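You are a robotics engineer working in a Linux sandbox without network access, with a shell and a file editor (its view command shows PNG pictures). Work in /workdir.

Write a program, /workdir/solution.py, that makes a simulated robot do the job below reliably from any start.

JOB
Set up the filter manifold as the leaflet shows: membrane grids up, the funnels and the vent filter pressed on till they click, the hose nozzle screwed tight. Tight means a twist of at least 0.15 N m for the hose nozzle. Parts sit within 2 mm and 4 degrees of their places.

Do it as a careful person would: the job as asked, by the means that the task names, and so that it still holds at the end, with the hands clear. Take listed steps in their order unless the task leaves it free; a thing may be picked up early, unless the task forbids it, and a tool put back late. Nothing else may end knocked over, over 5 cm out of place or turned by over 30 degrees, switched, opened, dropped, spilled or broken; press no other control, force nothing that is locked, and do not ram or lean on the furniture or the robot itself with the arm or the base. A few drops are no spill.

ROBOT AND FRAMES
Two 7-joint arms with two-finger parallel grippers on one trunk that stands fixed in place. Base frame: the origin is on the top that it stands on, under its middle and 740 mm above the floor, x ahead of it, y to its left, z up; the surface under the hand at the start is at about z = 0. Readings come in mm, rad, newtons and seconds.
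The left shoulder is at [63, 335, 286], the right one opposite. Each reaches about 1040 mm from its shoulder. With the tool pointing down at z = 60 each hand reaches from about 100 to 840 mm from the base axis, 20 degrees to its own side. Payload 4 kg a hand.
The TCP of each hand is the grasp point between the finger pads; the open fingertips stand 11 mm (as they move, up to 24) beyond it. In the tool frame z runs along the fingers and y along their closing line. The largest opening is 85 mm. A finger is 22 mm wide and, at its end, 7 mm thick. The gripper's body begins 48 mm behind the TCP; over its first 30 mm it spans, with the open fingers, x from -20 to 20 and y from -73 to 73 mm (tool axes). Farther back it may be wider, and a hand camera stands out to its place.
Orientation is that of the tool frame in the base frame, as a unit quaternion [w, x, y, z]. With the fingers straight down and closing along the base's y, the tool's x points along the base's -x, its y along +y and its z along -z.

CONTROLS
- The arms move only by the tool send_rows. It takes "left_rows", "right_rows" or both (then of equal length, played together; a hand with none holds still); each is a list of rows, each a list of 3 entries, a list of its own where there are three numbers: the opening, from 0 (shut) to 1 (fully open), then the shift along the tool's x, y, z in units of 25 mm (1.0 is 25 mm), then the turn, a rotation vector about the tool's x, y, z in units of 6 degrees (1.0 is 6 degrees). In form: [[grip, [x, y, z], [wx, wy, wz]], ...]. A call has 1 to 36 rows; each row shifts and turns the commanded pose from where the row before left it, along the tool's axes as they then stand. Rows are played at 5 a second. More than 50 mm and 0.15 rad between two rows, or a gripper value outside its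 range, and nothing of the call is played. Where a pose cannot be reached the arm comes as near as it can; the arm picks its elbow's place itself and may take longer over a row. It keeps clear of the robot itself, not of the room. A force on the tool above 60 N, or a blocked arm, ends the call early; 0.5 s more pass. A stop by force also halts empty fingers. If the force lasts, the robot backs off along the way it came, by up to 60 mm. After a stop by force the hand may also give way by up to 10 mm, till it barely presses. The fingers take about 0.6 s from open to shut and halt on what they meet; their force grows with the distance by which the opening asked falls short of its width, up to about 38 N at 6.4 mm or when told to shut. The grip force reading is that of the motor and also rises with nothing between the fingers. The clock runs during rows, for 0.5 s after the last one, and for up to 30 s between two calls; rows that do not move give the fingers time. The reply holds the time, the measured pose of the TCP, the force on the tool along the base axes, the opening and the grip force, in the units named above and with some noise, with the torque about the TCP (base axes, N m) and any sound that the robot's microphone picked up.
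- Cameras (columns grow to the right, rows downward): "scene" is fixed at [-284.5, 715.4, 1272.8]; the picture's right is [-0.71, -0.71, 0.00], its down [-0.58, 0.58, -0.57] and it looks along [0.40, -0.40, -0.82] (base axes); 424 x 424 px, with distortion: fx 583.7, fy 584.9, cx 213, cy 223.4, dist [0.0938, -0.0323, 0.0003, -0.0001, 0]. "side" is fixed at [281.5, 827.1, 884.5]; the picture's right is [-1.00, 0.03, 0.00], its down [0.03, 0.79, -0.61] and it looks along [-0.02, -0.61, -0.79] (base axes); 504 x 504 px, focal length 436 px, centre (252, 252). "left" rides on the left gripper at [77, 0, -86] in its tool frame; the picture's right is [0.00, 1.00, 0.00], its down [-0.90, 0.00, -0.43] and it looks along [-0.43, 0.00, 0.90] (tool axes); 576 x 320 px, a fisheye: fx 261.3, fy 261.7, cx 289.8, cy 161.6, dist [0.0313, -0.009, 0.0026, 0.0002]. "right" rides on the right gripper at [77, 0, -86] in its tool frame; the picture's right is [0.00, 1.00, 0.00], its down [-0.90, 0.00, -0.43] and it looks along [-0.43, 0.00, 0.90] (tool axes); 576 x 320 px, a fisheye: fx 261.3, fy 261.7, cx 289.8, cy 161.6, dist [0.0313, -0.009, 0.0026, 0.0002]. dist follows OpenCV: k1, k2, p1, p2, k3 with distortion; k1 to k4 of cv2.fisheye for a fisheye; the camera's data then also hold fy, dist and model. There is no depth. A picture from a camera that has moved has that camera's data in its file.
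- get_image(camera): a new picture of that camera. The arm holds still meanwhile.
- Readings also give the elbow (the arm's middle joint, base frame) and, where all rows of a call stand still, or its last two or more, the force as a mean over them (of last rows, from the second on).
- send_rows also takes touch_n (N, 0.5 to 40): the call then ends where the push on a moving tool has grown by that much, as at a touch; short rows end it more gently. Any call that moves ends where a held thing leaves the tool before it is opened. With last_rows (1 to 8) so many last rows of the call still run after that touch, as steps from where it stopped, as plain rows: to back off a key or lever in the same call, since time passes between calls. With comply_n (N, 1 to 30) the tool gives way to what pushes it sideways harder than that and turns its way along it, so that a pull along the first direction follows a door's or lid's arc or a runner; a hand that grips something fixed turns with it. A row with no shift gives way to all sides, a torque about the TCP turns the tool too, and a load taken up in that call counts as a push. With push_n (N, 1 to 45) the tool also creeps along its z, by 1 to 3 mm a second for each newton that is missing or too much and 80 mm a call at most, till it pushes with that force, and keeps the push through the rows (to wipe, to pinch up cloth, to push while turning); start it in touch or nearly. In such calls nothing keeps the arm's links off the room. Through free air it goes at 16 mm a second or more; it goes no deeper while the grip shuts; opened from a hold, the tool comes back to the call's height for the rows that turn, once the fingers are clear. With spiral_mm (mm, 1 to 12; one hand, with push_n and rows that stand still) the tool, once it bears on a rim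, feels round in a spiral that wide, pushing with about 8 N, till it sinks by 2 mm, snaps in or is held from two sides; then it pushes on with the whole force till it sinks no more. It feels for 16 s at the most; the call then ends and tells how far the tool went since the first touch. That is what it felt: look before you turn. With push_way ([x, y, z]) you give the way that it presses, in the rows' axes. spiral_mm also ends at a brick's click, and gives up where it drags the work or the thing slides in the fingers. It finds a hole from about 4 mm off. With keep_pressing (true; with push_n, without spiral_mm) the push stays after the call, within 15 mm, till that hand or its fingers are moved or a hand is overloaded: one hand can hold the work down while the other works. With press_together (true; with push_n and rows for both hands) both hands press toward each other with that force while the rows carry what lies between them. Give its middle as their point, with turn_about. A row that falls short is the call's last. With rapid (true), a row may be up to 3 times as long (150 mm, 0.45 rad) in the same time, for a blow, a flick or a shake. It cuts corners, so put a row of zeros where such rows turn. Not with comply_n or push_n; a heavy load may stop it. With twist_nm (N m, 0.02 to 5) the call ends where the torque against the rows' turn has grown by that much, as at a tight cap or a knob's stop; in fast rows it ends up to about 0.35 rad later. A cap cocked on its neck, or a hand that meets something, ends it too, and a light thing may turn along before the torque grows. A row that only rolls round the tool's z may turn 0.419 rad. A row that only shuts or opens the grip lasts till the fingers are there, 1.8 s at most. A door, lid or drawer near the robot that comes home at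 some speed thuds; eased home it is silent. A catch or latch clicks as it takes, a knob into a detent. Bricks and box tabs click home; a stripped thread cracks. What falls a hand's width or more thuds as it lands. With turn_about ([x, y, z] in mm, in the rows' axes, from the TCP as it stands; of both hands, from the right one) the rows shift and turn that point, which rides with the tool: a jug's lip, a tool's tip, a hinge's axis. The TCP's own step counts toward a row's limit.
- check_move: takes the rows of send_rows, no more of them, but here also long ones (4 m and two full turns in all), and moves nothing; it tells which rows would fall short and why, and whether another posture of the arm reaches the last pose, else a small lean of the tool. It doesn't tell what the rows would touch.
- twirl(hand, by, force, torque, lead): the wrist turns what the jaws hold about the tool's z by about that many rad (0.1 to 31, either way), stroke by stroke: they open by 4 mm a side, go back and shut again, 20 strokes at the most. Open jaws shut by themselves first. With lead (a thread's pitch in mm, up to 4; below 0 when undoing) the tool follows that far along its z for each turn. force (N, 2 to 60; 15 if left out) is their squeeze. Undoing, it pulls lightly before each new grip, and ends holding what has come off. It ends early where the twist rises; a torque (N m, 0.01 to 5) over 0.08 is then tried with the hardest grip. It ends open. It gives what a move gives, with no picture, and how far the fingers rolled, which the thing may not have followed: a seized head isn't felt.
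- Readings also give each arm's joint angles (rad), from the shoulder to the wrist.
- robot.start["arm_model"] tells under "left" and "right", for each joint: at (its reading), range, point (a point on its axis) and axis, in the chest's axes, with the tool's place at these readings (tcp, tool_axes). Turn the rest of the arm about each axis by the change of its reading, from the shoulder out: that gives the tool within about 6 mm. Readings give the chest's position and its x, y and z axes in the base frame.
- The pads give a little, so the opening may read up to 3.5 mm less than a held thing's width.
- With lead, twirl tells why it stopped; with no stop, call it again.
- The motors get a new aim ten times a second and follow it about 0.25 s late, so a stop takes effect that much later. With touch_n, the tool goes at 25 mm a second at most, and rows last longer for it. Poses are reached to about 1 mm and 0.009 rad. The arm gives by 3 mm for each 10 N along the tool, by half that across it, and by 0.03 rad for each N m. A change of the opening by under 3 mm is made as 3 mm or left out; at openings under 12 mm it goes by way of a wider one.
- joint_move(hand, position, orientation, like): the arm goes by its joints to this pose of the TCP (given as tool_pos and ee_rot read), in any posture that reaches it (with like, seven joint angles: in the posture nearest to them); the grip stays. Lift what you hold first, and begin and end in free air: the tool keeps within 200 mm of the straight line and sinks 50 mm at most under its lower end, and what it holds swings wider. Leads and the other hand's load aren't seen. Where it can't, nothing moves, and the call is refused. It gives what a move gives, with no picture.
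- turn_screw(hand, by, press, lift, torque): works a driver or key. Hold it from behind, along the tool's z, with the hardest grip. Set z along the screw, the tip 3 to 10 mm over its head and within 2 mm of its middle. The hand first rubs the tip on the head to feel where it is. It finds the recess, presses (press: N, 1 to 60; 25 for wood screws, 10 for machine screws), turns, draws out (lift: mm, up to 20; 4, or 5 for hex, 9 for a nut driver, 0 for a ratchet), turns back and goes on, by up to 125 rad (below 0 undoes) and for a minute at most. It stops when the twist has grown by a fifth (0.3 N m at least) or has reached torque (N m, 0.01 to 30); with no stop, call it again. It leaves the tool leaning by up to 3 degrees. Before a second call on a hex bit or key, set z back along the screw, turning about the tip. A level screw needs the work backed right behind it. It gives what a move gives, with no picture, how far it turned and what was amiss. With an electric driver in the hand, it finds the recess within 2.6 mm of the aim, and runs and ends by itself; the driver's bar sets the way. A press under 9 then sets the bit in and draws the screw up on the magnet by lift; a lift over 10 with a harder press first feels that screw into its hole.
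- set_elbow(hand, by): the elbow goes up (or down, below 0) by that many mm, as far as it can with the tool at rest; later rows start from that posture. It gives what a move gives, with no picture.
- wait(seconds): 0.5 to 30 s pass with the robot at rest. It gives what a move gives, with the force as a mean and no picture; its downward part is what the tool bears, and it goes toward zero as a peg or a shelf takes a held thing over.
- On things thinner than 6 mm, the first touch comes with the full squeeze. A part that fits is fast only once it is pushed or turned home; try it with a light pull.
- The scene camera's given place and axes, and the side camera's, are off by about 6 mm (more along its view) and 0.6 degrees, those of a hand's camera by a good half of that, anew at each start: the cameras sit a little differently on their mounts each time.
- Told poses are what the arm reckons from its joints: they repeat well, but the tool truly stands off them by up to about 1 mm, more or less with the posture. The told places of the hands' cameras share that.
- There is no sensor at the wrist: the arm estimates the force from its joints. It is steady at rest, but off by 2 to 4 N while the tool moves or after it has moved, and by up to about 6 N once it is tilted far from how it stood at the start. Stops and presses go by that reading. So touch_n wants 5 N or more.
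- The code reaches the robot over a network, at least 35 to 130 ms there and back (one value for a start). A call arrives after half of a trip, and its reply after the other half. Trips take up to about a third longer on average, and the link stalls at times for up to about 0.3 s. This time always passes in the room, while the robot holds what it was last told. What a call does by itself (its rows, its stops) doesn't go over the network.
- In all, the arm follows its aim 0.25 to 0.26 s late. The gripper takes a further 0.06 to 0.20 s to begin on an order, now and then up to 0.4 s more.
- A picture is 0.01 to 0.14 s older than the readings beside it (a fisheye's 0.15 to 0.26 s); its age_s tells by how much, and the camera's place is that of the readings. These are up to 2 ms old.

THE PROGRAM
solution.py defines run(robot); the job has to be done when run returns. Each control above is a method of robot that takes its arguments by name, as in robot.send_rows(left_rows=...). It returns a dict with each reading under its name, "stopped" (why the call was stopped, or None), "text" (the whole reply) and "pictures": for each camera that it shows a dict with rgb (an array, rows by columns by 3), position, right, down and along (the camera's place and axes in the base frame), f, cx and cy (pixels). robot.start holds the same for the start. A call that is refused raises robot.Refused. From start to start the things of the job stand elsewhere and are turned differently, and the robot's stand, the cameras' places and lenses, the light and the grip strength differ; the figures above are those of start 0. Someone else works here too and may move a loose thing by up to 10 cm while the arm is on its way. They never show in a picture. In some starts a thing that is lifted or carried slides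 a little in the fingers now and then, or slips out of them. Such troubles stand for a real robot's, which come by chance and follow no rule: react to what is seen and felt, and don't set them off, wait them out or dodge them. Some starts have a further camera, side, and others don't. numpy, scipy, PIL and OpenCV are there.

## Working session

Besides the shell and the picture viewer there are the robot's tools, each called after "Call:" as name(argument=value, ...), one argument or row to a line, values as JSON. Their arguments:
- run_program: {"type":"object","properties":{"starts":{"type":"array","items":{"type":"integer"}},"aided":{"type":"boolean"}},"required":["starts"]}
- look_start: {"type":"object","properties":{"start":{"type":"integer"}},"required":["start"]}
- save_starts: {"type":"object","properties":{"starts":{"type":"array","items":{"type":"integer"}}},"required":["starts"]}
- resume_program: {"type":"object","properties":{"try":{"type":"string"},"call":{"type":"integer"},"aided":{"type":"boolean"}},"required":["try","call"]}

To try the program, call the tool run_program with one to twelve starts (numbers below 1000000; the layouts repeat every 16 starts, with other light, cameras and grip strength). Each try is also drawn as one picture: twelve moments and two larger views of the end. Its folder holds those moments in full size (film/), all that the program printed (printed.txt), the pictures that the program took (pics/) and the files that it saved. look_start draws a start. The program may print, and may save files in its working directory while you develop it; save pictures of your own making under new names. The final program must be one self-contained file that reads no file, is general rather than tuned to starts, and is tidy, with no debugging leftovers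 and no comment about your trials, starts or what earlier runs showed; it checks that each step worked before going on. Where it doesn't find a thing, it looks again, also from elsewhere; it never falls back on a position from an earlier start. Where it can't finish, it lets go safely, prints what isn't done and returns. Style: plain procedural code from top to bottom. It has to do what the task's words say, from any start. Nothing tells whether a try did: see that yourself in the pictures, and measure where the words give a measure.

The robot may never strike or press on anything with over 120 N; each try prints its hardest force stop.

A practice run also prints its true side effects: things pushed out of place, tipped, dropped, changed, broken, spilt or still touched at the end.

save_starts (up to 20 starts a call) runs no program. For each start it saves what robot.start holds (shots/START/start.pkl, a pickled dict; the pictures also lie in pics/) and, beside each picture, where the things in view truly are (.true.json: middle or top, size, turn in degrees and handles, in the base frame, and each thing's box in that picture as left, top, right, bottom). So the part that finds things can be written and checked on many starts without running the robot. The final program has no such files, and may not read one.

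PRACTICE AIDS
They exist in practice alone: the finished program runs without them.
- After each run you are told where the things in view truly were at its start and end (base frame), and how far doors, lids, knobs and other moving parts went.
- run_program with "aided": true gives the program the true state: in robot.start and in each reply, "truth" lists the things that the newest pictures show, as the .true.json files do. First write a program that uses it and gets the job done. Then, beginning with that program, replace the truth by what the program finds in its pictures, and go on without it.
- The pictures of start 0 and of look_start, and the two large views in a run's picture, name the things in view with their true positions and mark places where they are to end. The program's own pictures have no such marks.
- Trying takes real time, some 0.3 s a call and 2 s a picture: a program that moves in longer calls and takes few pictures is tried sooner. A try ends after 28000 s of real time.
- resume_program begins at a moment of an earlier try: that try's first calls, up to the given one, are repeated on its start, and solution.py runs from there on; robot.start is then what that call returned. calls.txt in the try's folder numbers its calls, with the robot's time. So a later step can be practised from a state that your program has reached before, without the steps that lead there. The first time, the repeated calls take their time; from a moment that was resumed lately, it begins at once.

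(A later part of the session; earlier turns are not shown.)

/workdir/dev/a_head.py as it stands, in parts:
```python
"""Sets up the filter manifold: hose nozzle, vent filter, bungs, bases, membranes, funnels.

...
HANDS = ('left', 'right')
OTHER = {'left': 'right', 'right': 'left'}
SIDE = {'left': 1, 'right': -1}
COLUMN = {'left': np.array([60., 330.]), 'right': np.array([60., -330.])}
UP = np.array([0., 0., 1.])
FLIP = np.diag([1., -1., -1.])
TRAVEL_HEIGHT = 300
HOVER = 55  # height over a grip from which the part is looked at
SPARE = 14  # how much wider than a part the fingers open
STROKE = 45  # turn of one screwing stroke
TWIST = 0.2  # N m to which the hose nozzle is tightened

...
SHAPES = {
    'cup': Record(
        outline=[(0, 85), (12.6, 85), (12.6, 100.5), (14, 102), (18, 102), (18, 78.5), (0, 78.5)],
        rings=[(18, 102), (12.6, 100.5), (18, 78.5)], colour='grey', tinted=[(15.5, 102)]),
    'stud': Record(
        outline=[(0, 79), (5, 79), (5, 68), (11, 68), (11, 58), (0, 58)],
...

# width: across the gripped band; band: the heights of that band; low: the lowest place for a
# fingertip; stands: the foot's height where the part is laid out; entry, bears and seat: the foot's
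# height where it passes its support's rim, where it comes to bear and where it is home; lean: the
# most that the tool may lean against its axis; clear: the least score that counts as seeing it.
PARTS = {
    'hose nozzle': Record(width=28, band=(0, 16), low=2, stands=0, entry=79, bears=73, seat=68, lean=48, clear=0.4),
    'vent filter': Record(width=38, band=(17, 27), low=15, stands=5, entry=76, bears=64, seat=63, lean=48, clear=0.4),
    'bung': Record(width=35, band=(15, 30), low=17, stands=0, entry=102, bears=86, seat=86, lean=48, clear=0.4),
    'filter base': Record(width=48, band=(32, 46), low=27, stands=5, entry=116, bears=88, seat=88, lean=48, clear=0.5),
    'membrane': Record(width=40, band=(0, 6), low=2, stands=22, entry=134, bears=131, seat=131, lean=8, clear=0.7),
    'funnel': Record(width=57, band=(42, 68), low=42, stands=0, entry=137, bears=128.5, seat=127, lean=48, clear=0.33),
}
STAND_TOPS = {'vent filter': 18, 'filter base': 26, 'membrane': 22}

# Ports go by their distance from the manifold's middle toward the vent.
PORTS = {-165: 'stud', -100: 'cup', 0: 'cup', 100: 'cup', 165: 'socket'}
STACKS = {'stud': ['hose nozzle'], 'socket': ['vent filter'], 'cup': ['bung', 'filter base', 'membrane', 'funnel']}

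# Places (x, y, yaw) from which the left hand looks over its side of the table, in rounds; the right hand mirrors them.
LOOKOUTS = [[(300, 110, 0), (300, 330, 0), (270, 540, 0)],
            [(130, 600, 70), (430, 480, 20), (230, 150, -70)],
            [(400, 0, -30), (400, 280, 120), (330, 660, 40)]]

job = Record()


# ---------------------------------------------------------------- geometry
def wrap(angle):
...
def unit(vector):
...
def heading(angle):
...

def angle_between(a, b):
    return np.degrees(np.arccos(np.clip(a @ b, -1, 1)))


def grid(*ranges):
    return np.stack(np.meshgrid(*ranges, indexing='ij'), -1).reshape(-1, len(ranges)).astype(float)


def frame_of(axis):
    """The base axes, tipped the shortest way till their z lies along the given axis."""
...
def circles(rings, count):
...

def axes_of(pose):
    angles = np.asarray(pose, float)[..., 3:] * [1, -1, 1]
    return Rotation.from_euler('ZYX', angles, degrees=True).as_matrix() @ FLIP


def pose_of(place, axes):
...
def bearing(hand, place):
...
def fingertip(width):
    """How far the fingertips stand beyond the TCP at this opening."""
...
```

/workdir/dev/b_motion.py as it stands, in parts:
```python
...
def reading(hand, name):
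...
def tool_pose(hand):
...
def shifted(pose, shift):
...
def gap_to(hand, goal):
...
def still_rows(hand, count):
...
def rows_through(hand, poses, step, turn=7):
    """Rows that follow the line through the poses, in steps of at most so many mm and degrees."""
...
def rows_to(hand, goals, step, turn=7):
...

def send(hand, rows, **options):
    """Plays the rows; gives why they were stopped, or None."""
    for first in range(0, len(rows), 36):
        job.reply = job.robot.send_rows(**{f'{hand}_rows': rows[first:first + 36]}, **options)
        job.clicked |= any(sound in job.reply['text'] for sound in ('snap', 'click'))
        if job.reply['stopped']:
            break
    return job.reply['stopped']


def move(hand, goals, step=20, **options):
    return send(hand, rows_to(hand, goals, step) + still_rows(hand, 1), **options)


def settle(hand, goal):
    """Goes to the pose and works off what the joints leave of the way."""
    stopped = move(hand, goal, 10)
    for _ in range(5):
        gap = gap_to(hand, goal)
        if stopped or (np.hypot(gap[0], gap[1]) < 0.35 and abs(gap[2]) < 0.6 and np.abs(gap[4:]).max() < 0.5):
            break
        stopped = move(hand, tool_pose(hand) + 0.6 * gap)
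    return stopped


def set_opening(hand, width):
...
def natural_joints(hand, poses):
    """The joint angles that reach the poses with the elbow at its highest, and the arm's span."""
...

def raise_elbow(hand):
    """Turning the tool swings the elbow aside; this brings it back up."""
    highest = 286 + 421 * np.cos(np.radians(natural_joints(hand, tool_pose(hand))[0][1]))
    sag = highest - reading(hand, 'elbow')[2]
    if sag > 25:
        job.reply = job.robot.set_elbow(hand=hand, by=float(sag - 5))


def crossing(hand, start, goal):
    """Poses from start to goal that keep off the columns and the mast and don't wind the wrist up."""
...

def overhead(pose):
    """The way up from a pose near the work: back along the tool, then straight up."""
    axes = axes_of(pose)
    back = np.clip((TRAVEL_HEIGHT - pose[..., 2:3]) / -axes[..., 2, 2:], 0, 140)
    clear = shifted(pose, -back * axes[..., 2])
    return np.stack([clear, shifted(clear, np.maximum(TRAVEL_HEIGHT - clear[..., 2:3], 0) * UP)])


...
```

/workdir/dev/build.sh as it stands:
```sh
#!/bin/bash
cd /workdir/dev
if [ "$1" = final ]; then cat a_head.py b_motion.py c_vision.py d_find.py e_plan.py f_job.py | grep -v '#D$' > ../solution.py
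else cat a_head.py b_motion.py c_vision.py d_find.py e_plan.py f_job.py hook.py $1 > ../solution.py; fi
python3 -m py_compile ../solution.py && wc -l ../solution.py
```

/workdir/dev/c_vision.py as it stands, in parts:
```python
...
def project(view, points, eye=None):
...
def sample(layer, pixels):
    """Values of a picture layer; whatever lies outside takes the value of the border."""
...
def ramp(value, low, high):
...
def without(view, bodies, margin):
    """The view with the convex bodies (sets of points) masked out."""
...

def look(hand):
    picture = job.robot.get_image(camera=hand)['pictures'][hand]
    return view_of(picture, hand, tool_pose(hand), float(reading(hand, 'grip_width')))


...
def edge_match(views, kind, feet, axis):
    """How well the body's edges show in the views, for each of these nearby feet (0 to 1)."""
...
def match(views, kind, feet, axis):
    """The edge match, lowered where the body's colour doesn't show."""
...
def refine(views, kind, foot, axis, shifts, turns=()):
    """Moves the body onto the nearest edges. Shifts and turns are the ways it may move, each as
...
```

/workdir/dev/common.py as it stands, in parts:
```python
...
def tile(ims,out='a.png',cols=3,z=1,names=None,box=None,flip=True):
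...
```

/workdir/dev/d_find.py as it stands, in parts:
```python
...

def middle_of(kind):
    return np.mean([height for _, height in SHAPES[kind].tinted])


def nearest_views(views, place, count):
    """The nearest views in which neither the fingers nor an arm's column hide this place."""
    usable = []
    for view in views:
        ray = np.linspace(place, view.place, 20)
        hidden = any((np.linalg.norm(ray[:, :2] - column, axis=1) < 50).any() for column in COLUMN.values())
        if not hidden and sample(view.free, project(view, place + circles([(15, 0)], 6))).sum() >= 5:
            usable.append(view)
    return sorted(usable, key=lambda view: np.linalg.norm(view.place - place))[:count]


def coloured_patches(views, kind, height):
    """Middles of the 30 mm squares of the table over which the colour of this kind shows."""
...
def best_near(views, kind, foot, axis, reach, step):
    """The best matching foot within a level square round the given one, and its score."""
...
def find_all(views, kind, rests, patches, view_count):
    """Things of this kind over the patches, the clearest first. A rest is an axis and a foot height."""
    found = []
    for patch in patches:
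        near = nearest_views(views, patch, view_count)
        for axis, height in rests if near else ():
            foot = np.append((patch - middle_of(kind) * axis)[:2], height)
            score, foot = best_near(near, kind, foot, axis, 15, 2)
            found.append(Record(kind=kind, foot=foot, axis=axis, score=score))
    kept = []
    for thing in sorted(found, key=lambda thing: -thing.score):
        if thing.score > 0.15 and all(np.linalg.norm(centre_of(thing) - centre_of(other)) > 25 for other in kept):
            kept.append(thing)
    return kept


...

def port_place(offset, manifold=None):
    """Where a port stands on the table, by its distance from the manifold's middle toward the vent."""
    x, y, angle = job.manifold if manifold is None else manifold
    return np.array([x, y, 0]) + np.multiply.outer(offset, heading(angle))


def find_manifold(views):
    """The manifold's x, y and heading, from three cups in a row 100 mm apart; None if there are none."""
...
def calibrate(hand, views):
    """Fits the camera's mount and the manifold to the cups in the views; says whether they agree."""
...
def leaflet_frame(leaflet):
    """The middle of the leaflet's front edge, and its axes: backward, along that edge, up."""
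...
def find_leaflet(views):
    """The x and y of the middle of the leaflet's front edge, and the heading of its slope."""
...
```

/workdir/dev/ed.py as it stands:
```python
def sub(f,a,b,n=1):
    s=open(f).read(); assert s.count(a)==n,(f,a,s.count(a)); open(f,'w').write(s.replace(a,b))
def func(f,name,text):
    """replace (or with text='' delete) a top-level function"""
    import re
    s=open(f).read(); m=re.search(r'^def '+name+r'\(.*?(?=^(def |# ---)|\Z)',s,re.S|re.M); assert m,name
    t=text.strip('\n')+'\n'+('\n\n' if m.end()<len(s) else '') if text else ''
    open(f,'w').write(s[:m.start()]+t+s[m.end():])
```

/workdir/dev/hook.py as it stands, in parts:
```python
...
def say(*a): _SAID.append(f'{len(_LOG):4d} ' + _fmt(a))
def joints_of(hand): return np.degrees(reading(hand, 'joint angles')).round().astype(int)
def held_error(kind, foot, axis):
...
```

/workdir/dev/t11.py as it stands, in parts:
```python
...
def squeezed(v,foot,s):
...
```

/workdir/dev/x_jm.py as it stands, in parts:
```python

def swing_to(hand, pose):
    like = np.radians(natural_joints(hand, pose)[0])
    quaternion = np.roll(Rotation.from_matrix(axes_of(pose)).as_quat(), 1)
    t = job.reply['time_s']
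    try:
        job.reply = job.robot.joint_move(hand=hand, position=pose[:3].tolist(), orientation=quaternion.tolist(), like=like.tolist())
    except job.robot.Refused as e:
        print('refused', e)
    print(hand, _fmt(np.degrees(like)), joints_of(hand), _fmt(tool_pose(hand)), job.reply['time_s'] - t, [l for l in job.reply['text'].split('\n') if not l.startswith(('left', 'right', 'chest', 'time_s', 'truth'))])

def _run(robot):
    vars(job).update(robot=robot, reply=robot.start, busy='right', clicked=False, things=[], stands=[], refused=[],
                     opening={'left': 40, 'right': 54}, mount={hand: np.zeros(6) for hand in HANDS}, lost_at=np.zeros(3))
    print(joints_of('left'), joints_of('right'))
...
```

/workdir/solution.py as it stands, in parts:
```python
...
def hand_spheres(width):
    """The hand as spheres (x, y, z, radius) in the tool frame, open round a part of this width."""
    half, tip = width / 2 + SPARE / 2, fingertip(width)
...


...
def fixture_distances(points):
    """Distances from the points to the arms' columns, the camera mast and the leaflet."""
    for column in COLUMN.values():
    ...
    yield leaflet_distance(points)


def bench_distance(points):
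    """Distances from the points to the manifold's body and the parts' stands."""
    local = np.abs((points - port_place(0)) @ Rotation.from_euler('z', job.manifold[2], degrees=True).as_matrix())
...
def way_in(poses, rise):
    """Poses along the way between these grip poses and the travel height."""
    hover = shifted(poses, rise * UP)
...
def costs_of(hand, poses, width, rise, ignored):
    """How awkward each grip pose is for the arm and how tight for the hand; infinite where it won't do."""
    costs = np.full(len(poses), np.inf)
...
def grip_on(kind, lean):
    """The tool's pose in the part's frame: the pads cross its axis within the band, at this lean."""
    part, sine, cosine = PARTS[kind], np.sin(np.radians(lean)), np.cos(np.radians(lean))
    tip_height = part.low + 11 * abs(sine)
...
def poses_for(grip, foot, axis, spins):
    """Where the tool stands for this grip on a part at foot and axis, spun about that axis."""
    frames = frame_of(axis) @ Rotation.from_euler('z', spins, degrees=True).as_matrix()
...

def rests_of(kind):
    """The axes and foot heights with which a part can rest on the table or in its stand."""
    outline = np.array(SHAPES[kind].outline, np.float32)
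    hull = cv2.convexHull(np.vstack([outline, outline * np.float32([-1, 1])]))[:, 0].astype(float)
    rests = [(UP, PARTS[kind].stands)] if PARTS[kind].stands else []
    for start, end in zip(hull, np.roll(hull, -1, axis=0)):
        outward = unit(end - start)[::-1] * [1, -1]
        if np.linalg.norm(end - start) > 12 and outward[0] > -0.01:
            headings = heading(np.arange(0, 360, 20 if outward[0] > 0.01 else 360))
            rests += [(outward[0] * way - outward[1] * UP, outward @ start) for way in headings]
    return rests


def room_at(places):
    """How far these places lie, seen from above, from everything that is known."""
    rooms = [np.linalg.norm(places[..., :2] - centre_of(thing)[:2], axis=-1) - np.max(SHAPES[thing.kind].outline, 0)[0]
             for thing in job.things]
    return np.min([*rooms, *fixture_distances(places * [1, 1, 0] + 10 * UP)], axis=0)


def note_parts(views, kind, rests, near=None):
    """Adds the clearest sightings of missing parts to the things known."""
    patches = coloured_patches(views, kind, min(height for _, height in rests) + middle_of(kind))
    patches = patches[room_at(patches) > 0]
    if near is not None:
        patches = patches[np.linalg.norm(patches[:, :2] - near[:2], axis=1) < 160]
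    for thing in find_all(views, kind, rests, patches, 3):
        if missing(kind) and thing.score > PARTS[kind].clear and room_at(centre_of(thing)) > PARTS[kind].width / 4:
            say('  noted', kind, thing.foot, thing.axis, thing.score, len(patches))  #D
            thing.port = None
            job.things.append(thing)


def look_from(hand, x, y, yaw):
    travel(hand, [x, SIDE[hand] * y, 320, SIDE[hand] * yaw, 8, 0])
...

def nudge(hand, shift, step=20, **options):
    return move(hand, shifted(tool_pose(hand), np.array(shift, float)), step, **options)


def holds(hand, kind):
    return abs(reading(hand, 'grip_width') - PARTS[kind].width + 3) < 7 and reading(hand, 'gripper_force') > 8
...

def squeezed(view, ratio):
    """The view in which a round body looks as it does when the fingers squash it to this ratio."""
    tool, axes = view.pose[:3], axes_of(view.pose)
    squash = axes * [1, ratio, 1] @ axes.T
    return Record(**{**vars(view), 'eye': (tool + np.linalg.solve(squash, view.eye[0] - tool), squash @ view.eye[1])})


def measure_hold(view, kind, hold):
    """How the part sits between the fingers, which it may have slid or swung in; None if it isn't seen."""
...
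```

```bash
cd /workdir/dev; mkdir -p old; cp ?_*.py old/; cat > /tmp/e1.py <<'E'
from ed import *
f='a_head.py'
sub(f,"TRAVEL_HEIGHT = 300\n","CAMERA = np.array([77., 0., -86.])  # in the tool frame\nTRAVEL_HEIGHT = 300\nSWING_HEIGHT = 380  # height at which an arm may change its posture\nMEETING = np.array([370., 0., 400.])  # where a part passes from hand to hand\n")
sub(f,"TWIST = 0.2 ","THREAD = 1170  # turn that takes the hose nozzle over its whole thread\nTWIST = 0.2 ")
s=open(f).read()
a=s.index("# width: across the gripped band"); b=s.index("# Places (x, y, yaw)")
s=s[:a]+'''# width: across the gripped band; band: the heights of that band; low: the lowest place for a
# fingertip; waist: the height at which it is held for turning over; stands: the foot's height where
# the part is laid out; entry, bears and seat: the foot's height where it passes its support's rim,
# where it comes to bear and where it is home; clear: the least score that counts as seeing it.
PARTS = {
    'hose nozzle': Record(width=28, band=(0, 16), low=2, waist=8, stands=0, entry=79, bears=73, seat=68, clear=0.4),
    'vent filter': Record(width=38, band=(17, 27), low=15, waist=22, stands=5, entry=76, bears=64, seat=63, clear=0.4),
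    'bung': Record(width=35, band=(15, 30), low=17, waist=22, stands=0, entry=102, bears=86, seat=86, clear=0.4),
    'filter base': Record(width=48, band=(32, 46), low=27, waist=39, stands=5, entry=116, bears=88, seat=88, clear=0.5),
    'membrane': Record(width=40, band=(0, 6), low=0.5, waist=3, stands=22, entry=134, bears=133.5, seat=131, clear=0.7),
    'funnel': Record(width=57, band=(42, 68), low=42, waist=24, stands=0, entry=137, bears=128.5, seat=127, clear=0.33),
}
RIMS = {'vent filter': 12, 'funnel': 27.5}  # the parts that click, and the radius at which their top bears a finger

# What stands under each laid-out part: a block's half length, half width and top, and a post's radius and top.
STANDS = {'vent filter': ([0, 0, 0], 35, 18), 'filter base': ([33, 25, 26], 0, 0), 'membrane': ([33, 25, 7], 13, 22)}

# Half of the manifold's pipe and one of its legs, as boxes (low and high corner) in its own frame.
BODY = [([-9, -15, 33], [200, 15, 63]), ([192, -50, 0], [208, 50, 30]), ([192, -34, 0], [208, 34, 70])]

# Ports go by their distance from the manifold's middle toward the vent.
PORTS = {-165: 'stud', -100: 'cup', 0: 'cup', 100: 'cup', 165: 'socket'}
STACKS = {'stud': ['hose nozzle'], 'socket': ['vent filter'], 'cup': ['bung', 'filter base', 'membrane', 'funnel']}
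STEPS = [(kind, port) for kind in PARTS for port, name in PORTS.items() if kind in STACKS[name]]

'''+s[b:]
open(f,'w').write(s)
func(f,'angle_between','''
def angle_between(a, b):
    return np.degrees(np.arccos(np.clip(a @ b, -1, 1)))


def turn_about_z(angle):
    return Rotation.from_euler('z', angle, degrees=True).as_matrix()
''')
sub(f,"def axes_of(pose):",'''def hull_of(kind, foot, axis):
    """Points on the circles of a body's outline, circle by circle."""
    return foot + circles(SHAPES[kind].outline, 24) @ frame_of(axis).T


def middle_of(kind):
    return np.mean([height for _, height in SHAPES[kind].tinted])


def centre_of(thing):
    return thing.foot + middle_of(thing.kind) * thing.axis


def axes_of(pose):''')
func('d_find.py','middle_of',''); func('d_find.py','centre_of','')

f='b_motion.py'
func(f,'send','''
def send(hand, rows, **options):
    """Plays the rows; gives why they were stopped, or None."""
    for first in range(0, len(rows), 36):
        job.reply = job.robot.send_rows(**{f'{hand}_rows': rows[first:first + 36]}, **options)
        job.clicked |= any(sound in job.reply['text'] for sound in ('snap', 'click'))
        if job.reply['stopped']:
            break
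    if 'left the tool' in (job.reply['stopped'] or ''):
        job.lost_at = reading(hand, 'tool_pos')
        say('  SLIP', job.lost_at)  #D
    return job.reply['stopped']
''')
sub(f,"def settle(hand, goal):",'''def nudge(hand, shift, step=20, **options):
    return move(hand, shifted(tool_pose(hand), shift), step, **options)


def settle(hand, goal):''')
sub(f,"def raise_elbow(hand):",'''def swing_to(hand, pose):
    """Goes by the joints to a pose in free air, in the arm's natural posture; says whether it got there."""
    turn = np.roll(Rotation.from_matrix(axes_of(pose)).as_quat(), 1)
    try:
        job.reply = job.robot.joint_move(hand=hand, position=pose[:3].tolist(), orientation=turn.tolist(),
                                         like=np.radians(natural_joints(hand, pose)[0]).tolist())
    except job.robot.Refused:
        say('  swing refused', pose)  #D
        return False
    return not job.reply['stopped']


def raise_elbow(hand):''')
func(f,'overhead','''
def overhead(pose, height=TRAVEL_HEIGHT):
    """The way from a pose near the work up to this height: back along the tool, then straight up."""
    axes = axes_of(pose)
    back = np.clip((height - pose[..., 2:3]) / -axes[..., 2, 2:], 0, 140)
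    clear = shifted(pose, -back * axes[..., 2])
    return np.stack([clear, shifted(clear, np.maximum(height - clear[..., 2:3], 0) * UP)])
''')
func(f,'travel','''
def travel(hand, goal, height=TRAVEL_HEIGHT):
    """Goes up, across and down to the pose; gives why it was stopped, or None."""
    if job.busy == OTHER[hand]:
        park(OTHER[hand])
    job.busy = hand
    shoulder_turned_over = abs(reading(hand, 'joint angles')[2]) > 1.2
    if shoulder_turned_over and not move(hand, overhead(tool_pose(hand), SWING_HEIGHT), 35):
        swing_to(hand, tool_pose(hand))
        height = TRAVEL_HEIGHT
    start, goal = tool_pose(hand), np.array(goal, float)
    up, down = overhead(start, height), np.vstack([overhead(goal, height)[::-1], goal])
    across = crossing(hand, up[-1], down[0])
    down[:, 3] = across[-1, 3]
    stopped = send(hand, rows_through(hand, np.vstack([start, up, across]), 40 if job.opening[hand] else 25))
    if not stopped:
        raise_elbow(hand)
        stopped = move(hand, down, 35)
    if not stopped and np.abs(gap_to(hand, goal)).max() > 8:
        return 'fell short'
    return stopped
''')
func(f,'park','''
def parking_pose(hand):
    return np.array([170, SIDE[hand] * 620, 330, SIDE[hand] * 70, 0, 0.])


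def park(hand):
    travel(hand, parking_pose(hand))
    job.busy = None
''')

f='c_vision.py'
sub(f,"def look(hand):",'''def squeezed(view, ratio):
    """The view in which a round body looks as it does when the fingers squash it to this ratio."""
    tool, axes = view.pose[:3], axes_of(view.pose)
    squash = axes * [1, ratio, 1] @ axes.T
    return Record(**{**vars(view), 'eye': (tool + np.linalg.solve(squash, view.eye[0] - tool), squash @ view.eye[1])})


def look(hand):''')
open(f,'a').write('''

def grid_shows(view, face, axis):
    """Whether a membrane's grid shows on this face, as waves of its pitch; None if the face is hidden."""
    spots = grid(np.arange(-16, 16, 0.5), np.arange(-16, 16, 0.5), [0]).reshape(64, 64, 3)
    pixels = project(view, face + spots @ frame_of(axis).T).astype(np.float32)
    weights = sample(view.free, pixels) * ramp(np.linalg.norm(spots, axis=2), 17, 12)
    if weights.mean() < 0.2:
        return None
    shade = cv2.remap(view.rgb.mean(2), pixels[..., 0], pixels[..., 1], cv2.INTER_CUBIC)
    waves = np.abs(np.fft.fft2((shade - cv2.GaussianBlur(shade, (0, 0), 3)) * weights, (128, 128)))
    rates = np.fft.fftfreq(128, 0.5)
    waves = waves[np.abs(np.hypot(rates[:, None], rates) - 0.32) < 0.05]
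    say('  grid', waves.max() / np.median(waves))  #D
    return bool(waves.max() > 7 * np.median(waves))
''')

f='d_find.py'
sub(f,"circles([(15, 0)], 6))).sum() >= 5","circles([(15, 0)], 6))).sum() >= 4")
sub(f,"def port_place(offset",'''def rests_of(kind):
    """The axes and foot heights with which a part can rest on the table or in its stand."""
    outline = np.array(SHAPES[kind].outline, np.float32)
    hull = cv2.convexHull(np.vstack([outline, outline * np.float32([-1, 1])]))[:, 0].astype(float)
    rests = [(UP, PARTS[kind].stands)] if PARTS[kind].stands else []
    for start, end in zip(hull, np.roll(hull, -1, axis=0)):
        outward = unit(end - start)[::-1] * [1, -1]
        if np.linalg.norm(end - start) > 12 and outward[0] > -0.01:
            headings = heading(np.arange(0, 360, 20 if outward[0] > 0.01 else 360))
            rests += [(outward[0] * way - outward[1] * UP, outward @ start) for way in headings]
    return rests


def fit_freely(views, kind, place):
    """The best fitting pose of a part that lies in any way near this place."""
    blurred = [Record(**{**vars(view), 'directions': cv2.GaussianBlur(view.directions, (0, 0), 2)}) for view in views]
    centres = place + grid(np.arange(-18, 19, 3), np.arange(-18, 19, 3), np.arange(-15, 26, 5))
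    guesses, fits = [], []
    for tilt in np.radians(np.arange(0, 91 if kind == 'membrane' else 181, 15)):
        for way in heading(np.linspace(0, 360, int(1 + 26 * np.sin(tilt)), endpoint=False)):
            axis = np.sin(tilt) * way + np.cos(tilt) * UP
            feet = centres - middle_of(kind) * axis
            feet = feet[feet[:, 2] > -3 - hull_of(kind, 0, axis)[:, 2].min()]
            if len(feet):
                scores = match(blurred, kind, feet, axis)
                guesses.append((scores.max(), feet[scores.argmax()], axis))
    for _, foot, axis in sorted(guesses, key=lambda guess: -guess[0])[:20]:
        for _ in range(2):
            foot, axis, _ = refine(views, kind, foot, axis, 3 * np.eye(3), 8 * frame_of(axis).T[:2])
        fits.append(Record(kind=kind, foot=foot, axis=axis, port=None, score=match(views, kind, foot[None], axis)[0]))
    return max(fits, key=lambda fit: fit.score)


def port_place(offset''')
E
python3 /tmp/e1.py
cat > e_plan.py <<'E'


# ---------------------------------------------------------------- room and reach

def hand_spheres(width, spare=SPARE, spacing=11):
    """The hand as spheres (x, y, z, radius) in the tool frame, open round a part of this width."""
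    half, tip = (width + spare) / 2, fingertip(width)
    pad = grid(np.arange(-11, 11.1, spacing), [width / 2, half + 7], tip - np.arange(0, 38, spacing), [0])
    finger = np.vstack([pad, grid([-4, 4], [half + 7], [tip - 26], [8]), grid([-4, 4], [half + 18], [tip - 48], [15]),
                        grid([0], [20, 0.4 * half + 37], [-68], [22])])
    body = [(0, 0, -105, 43), (-32, 0, -100, 28), (*CAMERA, 22), (50, 0, -110, 24), (55, 22, -165, 36),
            (55, -22, -165, 36), *((0, 0, -back, 50) for back in range(150, 320, 40))]
    return np.vstack([finger, finger * [1, -1, 1, 1], body])


def placed(points, poses):
    """Points of the tool frame, in the base frame for each of the poses."""
    return poses[..., None, :3] + points[:, :3] @ np.swapaxes(axes_of(poses), -1, -2)


def box_distance(points, low, high):
    outside = np.maximum(np.array(low) - points, points - np.array(high))
    return np.linalg.norm(np.maximum(outside, 0), axis=-1) + np.minimum(outside.max(-1), 0)


def post_distance(points, centre, radius, bottom, top):
    across = np.stack([np.linalg.norm(points[..., :2] - centre[:2], axis=-1), points[..., 2]], -1)
    return box_distance(across, [-radius, bottom], [radius, top])


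def thing_distance(points, thing):
    outline = np.array(SHAPES[thing.kind].outline)
    solid = np.ones((220, 80), np.uint8)
    cv2.fillPoly(solid, [np.rint(outline + [0, 50]).astype(np.int32)], 0)
    local = (points - thing.foot) @ frame_of(thing.axis)
    cut = np.stack([np.hypot(local[..., 0], local[..., 1]), local[..., 2] + 50], -1)
    return sample(cv2.distanceTransform(solid, cv2.DIST_L2, 5), cut) + box_distance(cut, [0, 0], [79, 219]).clip(0)


def leaflet_distance(points):
    corner, axes = leaflet_frame(job.leaflet)
    local = (points - corner) @ axes
    slope = 0.59 * local[..., 2] - 0.81 * local[..., 0]
    return np.maximum(slope, box_distance(local, [0, -220, 0], [200, 220, 270])) - 5


def fixture_distances(points):
    """Distances from the points to the arms' columns, the camera mast and the leaflet."""
    for column in COLUMN.values():
        yield np.minimum(post_distance(points, column, 50, -50, 900), post_distance(points, column, 68, 215, 350))
    yield np.min([post_distance(points, np.zeros(2), 53, -50, 88), post_distance(points, np.zeros(2), 22, 0, 1500),
                  box_distance(points, [-150, -30, 85], [76, 30, 112])], axis=0)
    yield leaflet_distance(points)


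def bench_distance(points):
    """Distances from the points to the manifold's body and the parts' stands."""
    local = (points - port_place(0)) @ turn_about_z(job.manifold[2])
    local[..., 0] = np.abs(local[..., 0])
    distances = [box_distance(local, *box) for box in BODY]
    for stand in job.stands:
        block, radius, top = STANDS[stand.kind]
        local = (points - stand.foot * [1, 1, 0]) @ stand.axes
        distances += [box_distance(local, -np.array(block), block), post_distance(points, stand.foot, radius, -50, top)]
    return np.min(distances, axis=0)


def room_round(points):
    """Distances from the points to the nearest of all known things on the table."""
    things = [thing_distance(points, thing) for thing in job.things]
    return np.min([bench_distance(points), *fixture_distances(points), *things], axis=0)


def strain_of(hand, poses):
    """How near the arm comes to each of its limits on a way through these poses; 1 is the limit."""
    joints, span = natural_joints(hand, poses.reshape(-1, 6))
    joints, span = np.abs(joints).reshape(*poses.shape[:-1], 7).max(-2), span.reshape(poses.shape[:-1])
    return np.stack([(300 - span.min(-1)) / 44, (span.max(-1) - 590) / 130, (joints[..., 4] - 50) / 70,
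                     (joints[..., 5] - 90) / 22, (joints[..., 6] - 80) / 75], -1).clip(0)


def way_in(poses, rise):
    """Poses along the way between these grip poses and the travel height."""
    hover = shifted(poses, rise * UP)
    clear, high = overhead(hover)
    return np.stack([poses, (poses + hover) / 2, hover, (hover + clear) / 2, clear, high], 1)


def costs_of(hand, poses, width, rise, ignored):
    """How awkward each grip pose is for the arm and how tight for the hand; infinite where it won't do."""
    costs = np.full(len(poses), np.inf)
    axes = axes_of(poses)
    usable = np.flatnonzero((np.abs(axes[:, 2, 1]) < 0.25) & (axes[:, 2, 2] < -0.45))
    if not len(usable):
        return costs
    ways = way_in(poses[usable], rise)
    wound = np.abs(wrap(ways[:, -1, 3] - bearing(hand, ways[:, -1])))
    strain = np.column_stack([strain_of(hand, ways), ((wound - 80) / 70).clip(0)])
    for refused_hand, refused in job.refused:
        same = (np.linalg.norm(ways[:, 0, :3] - refused[:3], axis=1) < 15) & (
            np.abs(wrap(ways[:, 0, 3:] - refused[3:])) < [25, 6, 6]).all(1)
        strain[same & (refused_hand == hand)] = 2
    fit = strain.max(1) < 1
    if not fit.any():
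        return costs
    usable, ways, total = usable[fit], ways[fit], 2 * (strain[fit] ** 2).sum(1)
    spheres = hand_spheres(width)
    points = placed(spheres, ways.reshape(-1, 6)).reshape(len(ways), -1, len(spheres), 3)
    near = [thing for thing in job.things if np.linalg.norm(thing.foot[:2] - poses[0, :2]) < 280
            and not any(thing is other for other in ignored)]
    total[(np.minimum(points[..., 2], bench_distance(points)) - spheres[:, 3]).min(axis=(1, 2)) < 1] = np.inf
    for distances in [*fixture_distances(points), *(thing_distance(points, thing) for thing in near)]:
        room = (distances - spheres[:, 3]).min(axis=(1, 2))
        total += np.where(room < 1, np.inf, 8 * ramp(room, 8, 1) ** 2 + 2 * ramp(room, 25, 5) ** 2)
    costs[usable] = total
    return costs


def things_at(place):
    """The known things that stand over or under this place."""
    return [thing for thing in job.things if np.linalg.norm((centre_of(thing) - place)[:2]) < 12]


# ---------------------------------------------------------------- choosing grips

def grip_on(kind, lean):
    """The tool's pose in the part's frame: the pads cross its axis within the band, at this lean.
    A thin part is taken nearer to the pads' lower corners."""
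    part, sine, cosine = PARTS[kind], np.sin(np.radians(lean)), np.cos(np.radians(lean))
    offset = np.clip(lean / 2, -8, 8) if kind == 'membrane' else 0
    tip_height = part.low + (11 - abs(offset)) * abs(sine)
    crossing_height = (max(tip_height, part.band[0]) + part.band[1]) / 2
    depth = fingertip(part.width) - (crossing_height - tip_height) / cosine
    return np.array([offset * cosine - depth * sine, 0, crossing_height + offset * sine + depth * cosine, 0, lean, 0])


def pinches(width, height, leans):
    """Grips on a point of an axis, deep in the pads, by their tips or by a corner, and how poor each is."""
    for lean in leans:
        pose = np.array([0, 0, height, 0, lean, 0.])
        for offset, depth, poor in ((0, 7, 0), (0, 1.5, 2), (8, 0.3, 4), (-8, 0.3, 4)):
            yield shifted(pose, axes_of(pose) @ [offset, 0, depth - fingertip(width)]), poor


def poses_for(grip, foot, axis, spins):
    """Where the tool stands for this grip on a part at foot and axis, spun about that axis."""
    frames = frame_of(axis) @ turn_about_z(spins)
    return pose_of(foot + frames @ grip[:3], frames @ axes_of(grip))


def best_pose(hand, kind, grip, foot, axis, rise=HOVER, stroke=0):
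    """The cost and the pose of the best way to hold a part here, with room for a clockwise stroke."""
    poses = poses_for(grip, foot, axis, np.degrees(np.arctan2(axis[1], axis[0])) + np.arange(0, 360, 15))
    costs = costs_of(hand, poses, PARTS[kind].width, rise, things_at(foot + middle_of(kind) * axis))
    costs = np.max([np.roll(costs, steps) for steps in range(stroke // 15 + 1)], axis=0)
    return costs.min(), poses[costs.argmin()]


def best_seating(hand, kind, grip, support):
    part = PARTS[kind]
    seat = np.append(support.foot[:2], part.bears)
    return best_pose(hand, kind, grip, seat, UP, part.entry - part.bears + 45, STROKE * (kind == 'hose nozzle'))


def seating_grips(kind, support):
    """The hands and grips with which a part can be fitted on the support, with their costs, the easiest first."""
    options = []
    for hand in HANDS:
        for lean in (0, -4, -8, 8, -16, 16, -24, 24, -32, 32, -40, 40, -48, 48):
            grip = grip_on(kind, lean)
            cost = best_seating(hand, kind, grip, support)[0] + (abs(lean) / 16) ** 1.5 + 0.5 * (lean != 0)
            if np.isfinite(cost):
                options.append((cost, hand, grip))
    return sorted(options, key=lambda option: option[0])


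def plan_fitting(parts, seatings):
    """The easiest part, hand and pose for fitting one of these parts in one grip, or None."""
    best, plan = np.inf, None
    for seat_cost, hand, grip in seatings:
        for part in parts if seat_cost < best else ():
            over_table = np.clip(1.7 - PARTS[part.kind].low - part.foot[2], 0, 2) * UP
            cost, goal = best_pose(hand, part.kind, grip, part.foot + over_table, part.axis)
            if cost + seat_cost < best:
                best = cost + seat_cost
                plan = Record(hand=hand, part=part, width=PARTS[part.kind].width, goal=goal, meeting=None)
                plan.note = 'direct', hand, grip[4], goal, best  #D
    return plan


def hands_clear(width, giving, taking):
    """Whether two hands can hold a part with these grips, and each draw back from it."""
    spheres, ways = hand_spheres(width, 10, 5.5), np.arange(0, 61, 15)[:, None]
    for still, leaving in ((giving, taking), (taking, giving)):
        moved = placed(spheres, leaving) - (ways * axes_of(leaving)[:, 2])[:, None]
        gaps = np.linalg.norm(moved[:, :, None] - placed(spheres, still), axis=-1)
        if (gaps - spheres[:, 3] - spheres[:, 3:]).min() < 4:
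            return False
    return True


def meeting_poses(giver, giving, taking):
    """Poses of the two hands that hold one part with these grips between the arms, or None."""
    apart = unit(axes_of(taking)[:, 2] - axes_of(giving)[:, 2])
    frames = frame_of(heading(90 * SIDE[giver])) @ turn_about_z(np.arange(0, 360, 15)) @ frame_of(apart).T
    middle, pairs, worst = (giving[:3] + taking[:3]) / 2, [], 0
    for hand, grip in ((giver, giving), (OTHER[giver], taking)):
        axes = frames @ axes_of(grip)
        poses = pose_of(MEETING + frames @ (grip[:3] - middle), axes)
        strain = strain_of(hand, np.stack([poses, shifted(poses, -100 * axes[..., 2])], 1)).max(1)
        worst = np.maximum(worst, strain + (axes[:, 2, 2] > 0.15) + (np.abs(poses[:, 4]) > 70))
        pairs.append(poses)
    return [poses[worst.argmin()] for poses in pairs] if worst.min() < 1 else None


def plan_passing(part, seatings):
    """A way to take a part that lies wrong with one hand and pass it to the other for fitting, or None."""
    width, options = PARTS[part.kind].width, []
    for giver in HANDS:
        for giving, poor in pinches(width, PARTS[part.kind].waist, range(60, 301, 15)):
            cost, goal = best_pose(giver, part.kind, giving, part.foot, part.axis)
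            options += [(cost + poor + abs(goal[4]) / 15 + seat_cost, giver, giving, goal, grip)
                        for seat_cost, hand, grip in seatings if hand != giver and np.isfinite(cost)]
    for _, giver, giving, goal, grip in sorted(options, key=lambda option: option[0])[:200]:
        for taking in poses_for(grip, np.zeros(3), UP, [90, -90]):
            meeting = meeting_poses(giver, giving, taking)
            if meeting and hands_clear(width, giving, taking):
                plan = Record(hand=giver, part=part, width=width, goal=goal, meeting=meeting)
                plan.note = 'pass', giver, giving[4], grip[4], goal, _  #D
                return plan
    return None


def plan_clearing(part):
    """Any pinch that lifts a hemmed-in part from where it lies, or None."""
    points, best, plan = hull_of(part.kind, part.foot, part.axis), np.inf, None
    turns = np.arange(0, 180, 15 if abs(part.axis[2]) > 0.95 else 90)
    for yaw in np.degrees(np.arctan2(part.axis[1], part.axis[0])) + turns:
        reach = points @ heading(yaw + 90)
        width = min(np.ptp(reach), 85 - SPARE)
        middle = (points[reach < reach.min() + 1].mean(0) + points[reach > reach.max() - 1].mean(0)) / 2
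        for grip, poor in pinches(width, 0, range(-60, 61, 15)):
            poses = poses_for(grip, middle, UP, [yaw, yaw + 180])
            for hand in HANDS:
                costs = costs_of(hand, poses, width, HOVER, things_at(centre_of(part))) + poor + abs(grip[4]) / 15
                if costs.min() < best:
                    best = costs.min()
                    plan = Record(hand=hand, part=part, width=width, goal=poses[costs.argmin()], meeting=None)
                    plan.note = 'clear', hand, width, plan.goal, best  #D
    return plan
E
cat > f_job.py <<'E'


# ---------------------------------------------------------------- taking stock

def loose(kind):
    return [thing for thing in job.things if thing.kind == kind and thing.port is None]


def stack_on(port):
    return [thing for thing in job.things if thing.port == port]


def missing(kind):
    return sum(kind == wanted for wanted, _ in STEPS) - sum(thing.kind == kind for thing in job.things)


def forget(thing):
    job.things = [other for other in job.things if other is not thing]
    job.lost_at = centre_of(thing)


def room_at(places):
    """How far these places lie, seen from above, from the fixtures, the ports and the parts."""
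    rooms = [np.linalg.norm(places[..., :2] - centre_of(thing)[:2], axis=-1) - np.max(SHAPES[thing.kind].outline, 0)[0]
             for thing in job.things]
    return np.min([*rooms, *fixture_distances(places * [1, 1, 0] + 10 * UP)], axis=0)


def look_from(hand, x, y, yaw):
    job.opening[hand] = 85
    travel(hand, [x, SIDE[hand] * y, 320, SIDE[hand] * yaw, 8, 0])
    return look(hand)


def look_over(lookouts):
    return [look_from(hand, *lookout) for hand in HANDS for lookout in lookouts]


def set_camera_true(hand, views):
    """Looks at a cup from four sides to learn how the hand's camera sits; says whether that worked."""
    cups = port_place(np.array([-100, 0, 100]))
    cup = cups[np.abs(np.linalg.norm(cups[:, :2] - COLUMN[hand], axis=1) - 400).argmin()]
    for turn in (-135, -45, 45, 135):
        pose = np.array([*cup[:2], 165, bearing(hand, cup) + turn, 0, 0])
        if turn == -135:
            travel(hand, pose)
        else:
            move(hand, pose)
            raise_elbow(hand)
            move(hand, pose)
        views.append(look(hand))
    return calibrate(hand, [view for view in views if view.hand == hand])


def note_parts(views, kind):
    """Adds the clearest sightings of missing parts, as they are laid out, to the things known."""
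    patches = coloured_patches(views, kind, PARTS[kind].stands + middle_of(kind))
    for thing in find_all(views, kind, [(UP, PARTS[kind].stands)], patches[room_at(patches) > 0], 3):
        if missing(kind) and thing.score > PARTS[kind].clear and room_at(centre_of(thing)) > PARTS[kind].width / 4:
            say('  noted', kind, thing.foot, thing.score)  #D
            job.things.append(thing)


def note_stands():
    """The stands lie under the laid-out parts, along their rows."""
    for kind in STANDS:
        feet = np.array([part.foot for part in loose(kind)])
        for foot in feet:
            row = (feet - foot)[np.linalg.norm(feet - foot, axis=1).argmax()]
            job.stands.append(Record(kind=kind, foot=foot, axes=turn_about_z(np.degrees(np.arctan2(row[1], row[0])))))


def take_stock():
    """Finds the manifold, the leaflet and the parts, and sets the cameras true; says whether it could."""
    for lookouts in ([], *LOOKOUTS[1:]):
        views = look_over(LOOKOUTS[0] + lookouts)
        job.manifold = find_manifold(views)
        if job.manifold is not None and all(set_camera_true(hand, views) for hand in HANDS[::-1]):
            break
    else:
        return False
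    job.things = [Record(kind=kind, foot=port_place(port), axis=UP, port=port) for port, kind in PORTS.items()]
    job.leaflet = find_leaflet(views)
    say('manifold', job.manifold, job.mount, job.leaflet)  #D
    for lookouts in ([], *LOOKOUTS[1:]):
        views += look_over(lookouts)
        for kind in ('bung', 'hose nozzle', 'vent filter', 'membrane', 'filter base', 'funnel'):
            if missing(kind):
                note_parts(views, kind)
        if not any(missing(kind) for kind in PARTS):
            break
    note_stands()
    return True


def find_manifold_again():
    manifold = find_manifold(look_over(LOOKOUTS[0]))
    say('  MANIFOLD AGAIN', manifold, job.manifold)  #D
    if manifold is not None:
        job.manifold = manifold
        for port in PORTS:
            for thing in stack_on(port):
                thing.foot = port_place(port) + thing.foot[2] * UP


# ---------------------------------------------------------------- searching for a part

def close_view(place, taken):
    """A picture of this place from close by, and from another side than the pictures already taken."""
    gaps, leans = grid([90, 150, 220], [0, -20, 20, -40, 40]).repeat(12, axis=0).T
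    poses = np.column_stack([np.tile(place, (len(gaps), 1)), 30 * np.arange(len(gaps)) % 360, leans, 0 * leans])
    poses = shifted(poses, -gaps[:, None] * axes_of(poses)[..., 2])
    eyes = placed(CAMERA[None], poses)[:, 0]
    poor = gaps / 30 + np.abs(leans) / 20 + 8 * ramp(room_round(np.linspace(eyes, place, 12)[:-2]).min(0), 15, 0)
    for view in taken:
        poor += 12 * ramp(angle_between(unit(eyes - place), unit(view.place - place)), 40, 15)
    costs = np.array([costs_of(hand, poses, 85 - SPARE, 0, []) + poor + 3 * (hand != job.busy) for hand in HANDS])
    if np.isinf(costs.min()):
        return []
    hand, pose = HANDS[costs.min(1).argmin()], poses[costs.min(0).argmin()]
    job.opening[hand] = 85
    travel(hand, pose, np.clip(pose[2], 240, TRAVEL_HEIGHT))
    return [look(hand)]


def turn_grid_up(views, part):
    """Turns a membrane's axis to the side on which its grid is."""
    view = max(views, key=lambda view: abs(unit(view.place - part.foot) @ part.axis))
    facing = (view.place - part.foot) @ part.axis > 0
    if grid_shows(view, part.foot + 6 * facing * part.axis, part.axis) == (not facing):
        part.foot, part.axis = part.foot + 6 * part.axis, -part.axis


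def examine(kind, place):
    """Looks at a place from two sides; notes the part that lies there as loose and gives it, or None."""
    views = close_view(place, [])
    views += close_view(place, views)
    if not views:
        return None
    part = fit_freely(views, kind, place)
    say('  examine', kind, place, part.foot, part.axis, part.score, held_error(kind, part.foot, part.axis))  #D
    if part.score < 0.8 * PARTS[kind].clear or any(
            np.linalg.norm(centre_of(part) - centre_of(thing)) < 10 for thing in job.things if thing.kind == kind):
        return None
    if kind == 'membrane':
        turn_grid_up(views, part)
    if hull_of(kind, part.foot, part.axis)[:, 2].min() < 2.5:
        if abs(part.axis[2]) > 0.998:
            part.axis = np.sign(part.axis[2]) * UP
        part.foot = part.foot - hull_of(kind, part.foot, part.axis)[:, 2].min() * UP
    job.things.append(part)
    return part


def likely_places(views, kind, reach):
    """Where a lost part may lie within this reach: at the best sightings beside the known things, or on a port."""
    body = [port_place(0) + grid(np.linspace(low[0], high[0], 5), *zip(low[1:], high[1:])) * [side, 1, 1]
            @ turn_about_z(job.manifold[2]).T for low, high in BODY for side in (1, -1)]
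    views = [without(view, body + [hull_of(thing.kind, thing.foot, thing.axis) for thing in job.things], 2)
             for view in views]
    patches = coloured_patches(views, kind, 15)
    patches = patches[(room_at(patches) > -15) & (np.linalg.norm((patches - job.lost_at)[:, :2], axis=1) < reach)]
    found = find_all(views, kind, rests_of(kind), patches, 3)
    say('  likely', len(patches), *[(centre_of(t).round(), t.score) for t in found[:4]], held_error(kind, job.lost_at, UP))  #D
    tops = [hull_of(top.kind, top.foot, UP).max(0)[2] * UP + port_place(port)
            for port in PORTS for top in stack_on(port)[-1:]]
    return [centre_of(thing) for thing in found[:4]] + [
        top for top in tops if np.linalg.norm((top - job.lost_at)[:2]) < reach / 4]


def search_for(kind):
    """Looks over the table for missing parts, in ever wider circles round the place where one was lost."""
    lookouts = [(hand, *lookout) for lookouts in LOOKOUTS for lookout in lookouts for hand in HANDS]
    lookouts.sort(key=lambda at: np.hypot(at[1] - job.lost_at[0], SIDE[at[0]] * at[2] - job.lost_at[1]))
    views, tried = [], []
    for count, reach in ((3, 250), (8, 500), (18, 1500)):
        views += [look_from(*lookout) for lookout in sorted(lookouts[len(views):count], key=lambda at: at[0] != job.busy)]
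        for place in likely_places(views, kind, reach):
            if all(np.linalg.norm(place - other) > 15 for other in tried):
                tried.append(place)
                examine(kind, place)
            if not missing(kind):
                return


# ---------------------------------------------------------------- picking up and putting down

def sight(view, part):
    """Corrects a loose part's place from a close view; says whether the part is there."""
    _, foot = best_near([view], part.kind, part.foot, part.axis, 14, 1)
    turns = [8 * UP] if abs(part.axis[2]) < 0.99 else []
    foot, axis, _ = refine([view], part.kind, foot, part.axis, np.diag([3, 3, 0.3]), turns)
    score = match([view], part.kind, foot[None], axis)[0]
    say('  sight', part.kind, foot, foot - part.foot, score, held_error(part.kind, foot, axis))  #D
    part.foot, part.axis = foot, axis
    if part.kind == 'membrane':
        turn_grid_up([view], part)
    return score > 0.8 * PARTS[part.kind].clear


def holds(hand, width):
    return abs(reading(hand, 'grip_width') - width + 3) < 7 and reading(hand, 'gripper_force') > 8


def hold_of(hand, foot, axis):
    """A part's foot and axis in the tool frame."""
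    pose = tool_pose(hand)
    return (foot - pose[:3]) @ axes_of(pose), axis @ axes_of(pose)


def held_place(pose, hold):
    return pose[:3] + axes_of(pose) @ hold[0], axes_of(pose) @ hold[1]


def grip_for(hold):
    """The tool's pose in the frame of the part that it holds."""
    foot, axis = hold
    across = unit([0, -1, 0] + axis[1] * axis)
    frame = np.stack([np.cross(across, axis), across, axis])
    return pose_of(-frame @ foot, frame)


def let_go(hand, width):
    set_opening(hand, width + SPARE - 3)
    nudge(hand, HOVER * UP, 10)


def pick_up(plan):
    """Takes the part as planned; says whether it is in the hand."""
    hand, part = plan.hand, plan.part
    job.opening[hand] = min(plan.width + SPARE, 85)
    if travel(hand, shifted(plan.goal, HOVER * UP)):
        say('  TRAVEL', job.reply['stopped'], gap_to(hand, shifted(plan.goal, HOVER * UP)), joints_of(hand))  #D
        job.refused.append((hand, plan.goal))
        return False
    centre, axis = centre_of(part), part.axis
    if not sight(look(hand), part):
        forget(part)
        return False
    if np.linalg.norm(centre_of(part) - centre) > 6 or angle_between(part.axis, axis) > 8:
        return False
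    goal = shifted(plan.goal, centre_of(part) - centre)
    stopped = move(hand, [shifted(goal, 35 * UP), goal], 5, touch_n=10) or settle(hand, goal)
    if not stopped and np.abs(gap_to(hand, goal)).max() < 2:
        ground = np.append(centre_of(part)[:2], hull_of(part.kind, part.foot, part.axis)[:, 2].min())
        plan.hold, plan.as_it_lay = hold_of(hand, part.foot, part.axis), hold_of(hand, ground, UP)
        set_opening(hand, 0)
        say('  shut', reading(hand, 'grip_width'), reading(hand, 'gripper_force'), reading(hand, 'force'))  #D
        if holds(hand, plan.width) and not nudge(hand, HOVER * UP, 8, touch_n=15):
            forget(part)
            return True
    say('  NOT PICKED', stopped, job.reply['stopped'], gap_to(hand, goal), joints_of(hand))  #D
    job.refused.append((hand, goal))
    let_go(hand, plan.width + 3)
    forget(part)
    examine(part.kind, centre_of(part))
    return False


def push_of(hand):
    return (reading(hand, 'force') - job.rest_force)[2]


def lower_onto(hand, goal):
    """Lowers the hand till it bears on something; gives its height over the goal."""
    job.rest_force = reading(hand, 'force')
    move(hand, shifted(goal, -6 * UP), 2, touch_n=7)
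    say('  lowered', -gap_to(hand, goal), reading(hand, 'force') - job.rest_force, bool(job.reply['stopped']), job.clicked)  #D
    return -gap_to(hand, goal)[2]


def ease_off(hand):
    if push_of(hand) > 3:
        nudge(hand, 0.3 * (push_of(hand) - 2) * UP)


def put_down(plan, upright):
    """Sets the held part down in the open, as it lay or upright; upright it goes to an empty stand if it has one."""
    hand, kind, grip = plan.hand, plan.part.kind, grip_for(plan.hold if upright else plan.as_it_lay)
    homes = [stand.foot for stand in job.stands if upright and stand.kind == kind and not things_at(stand.foot)]
    places = grid(np.arange(150, 451, 25), np.arange(-600, 601, 25), [0])
    poor = np.linalg.norm(places - [330, 0, 0], axis=1) - 10 * room_round(places + 10 * UP).clip(0, 70)
    for foot in [*homes, *places[poor.argsort()]]:
        cost, goal = best_pose(hand, kind, grip, foot, UP)
        if cost < 8 and not travel(hand, shifted(goal, HOVER * UP)):
            break
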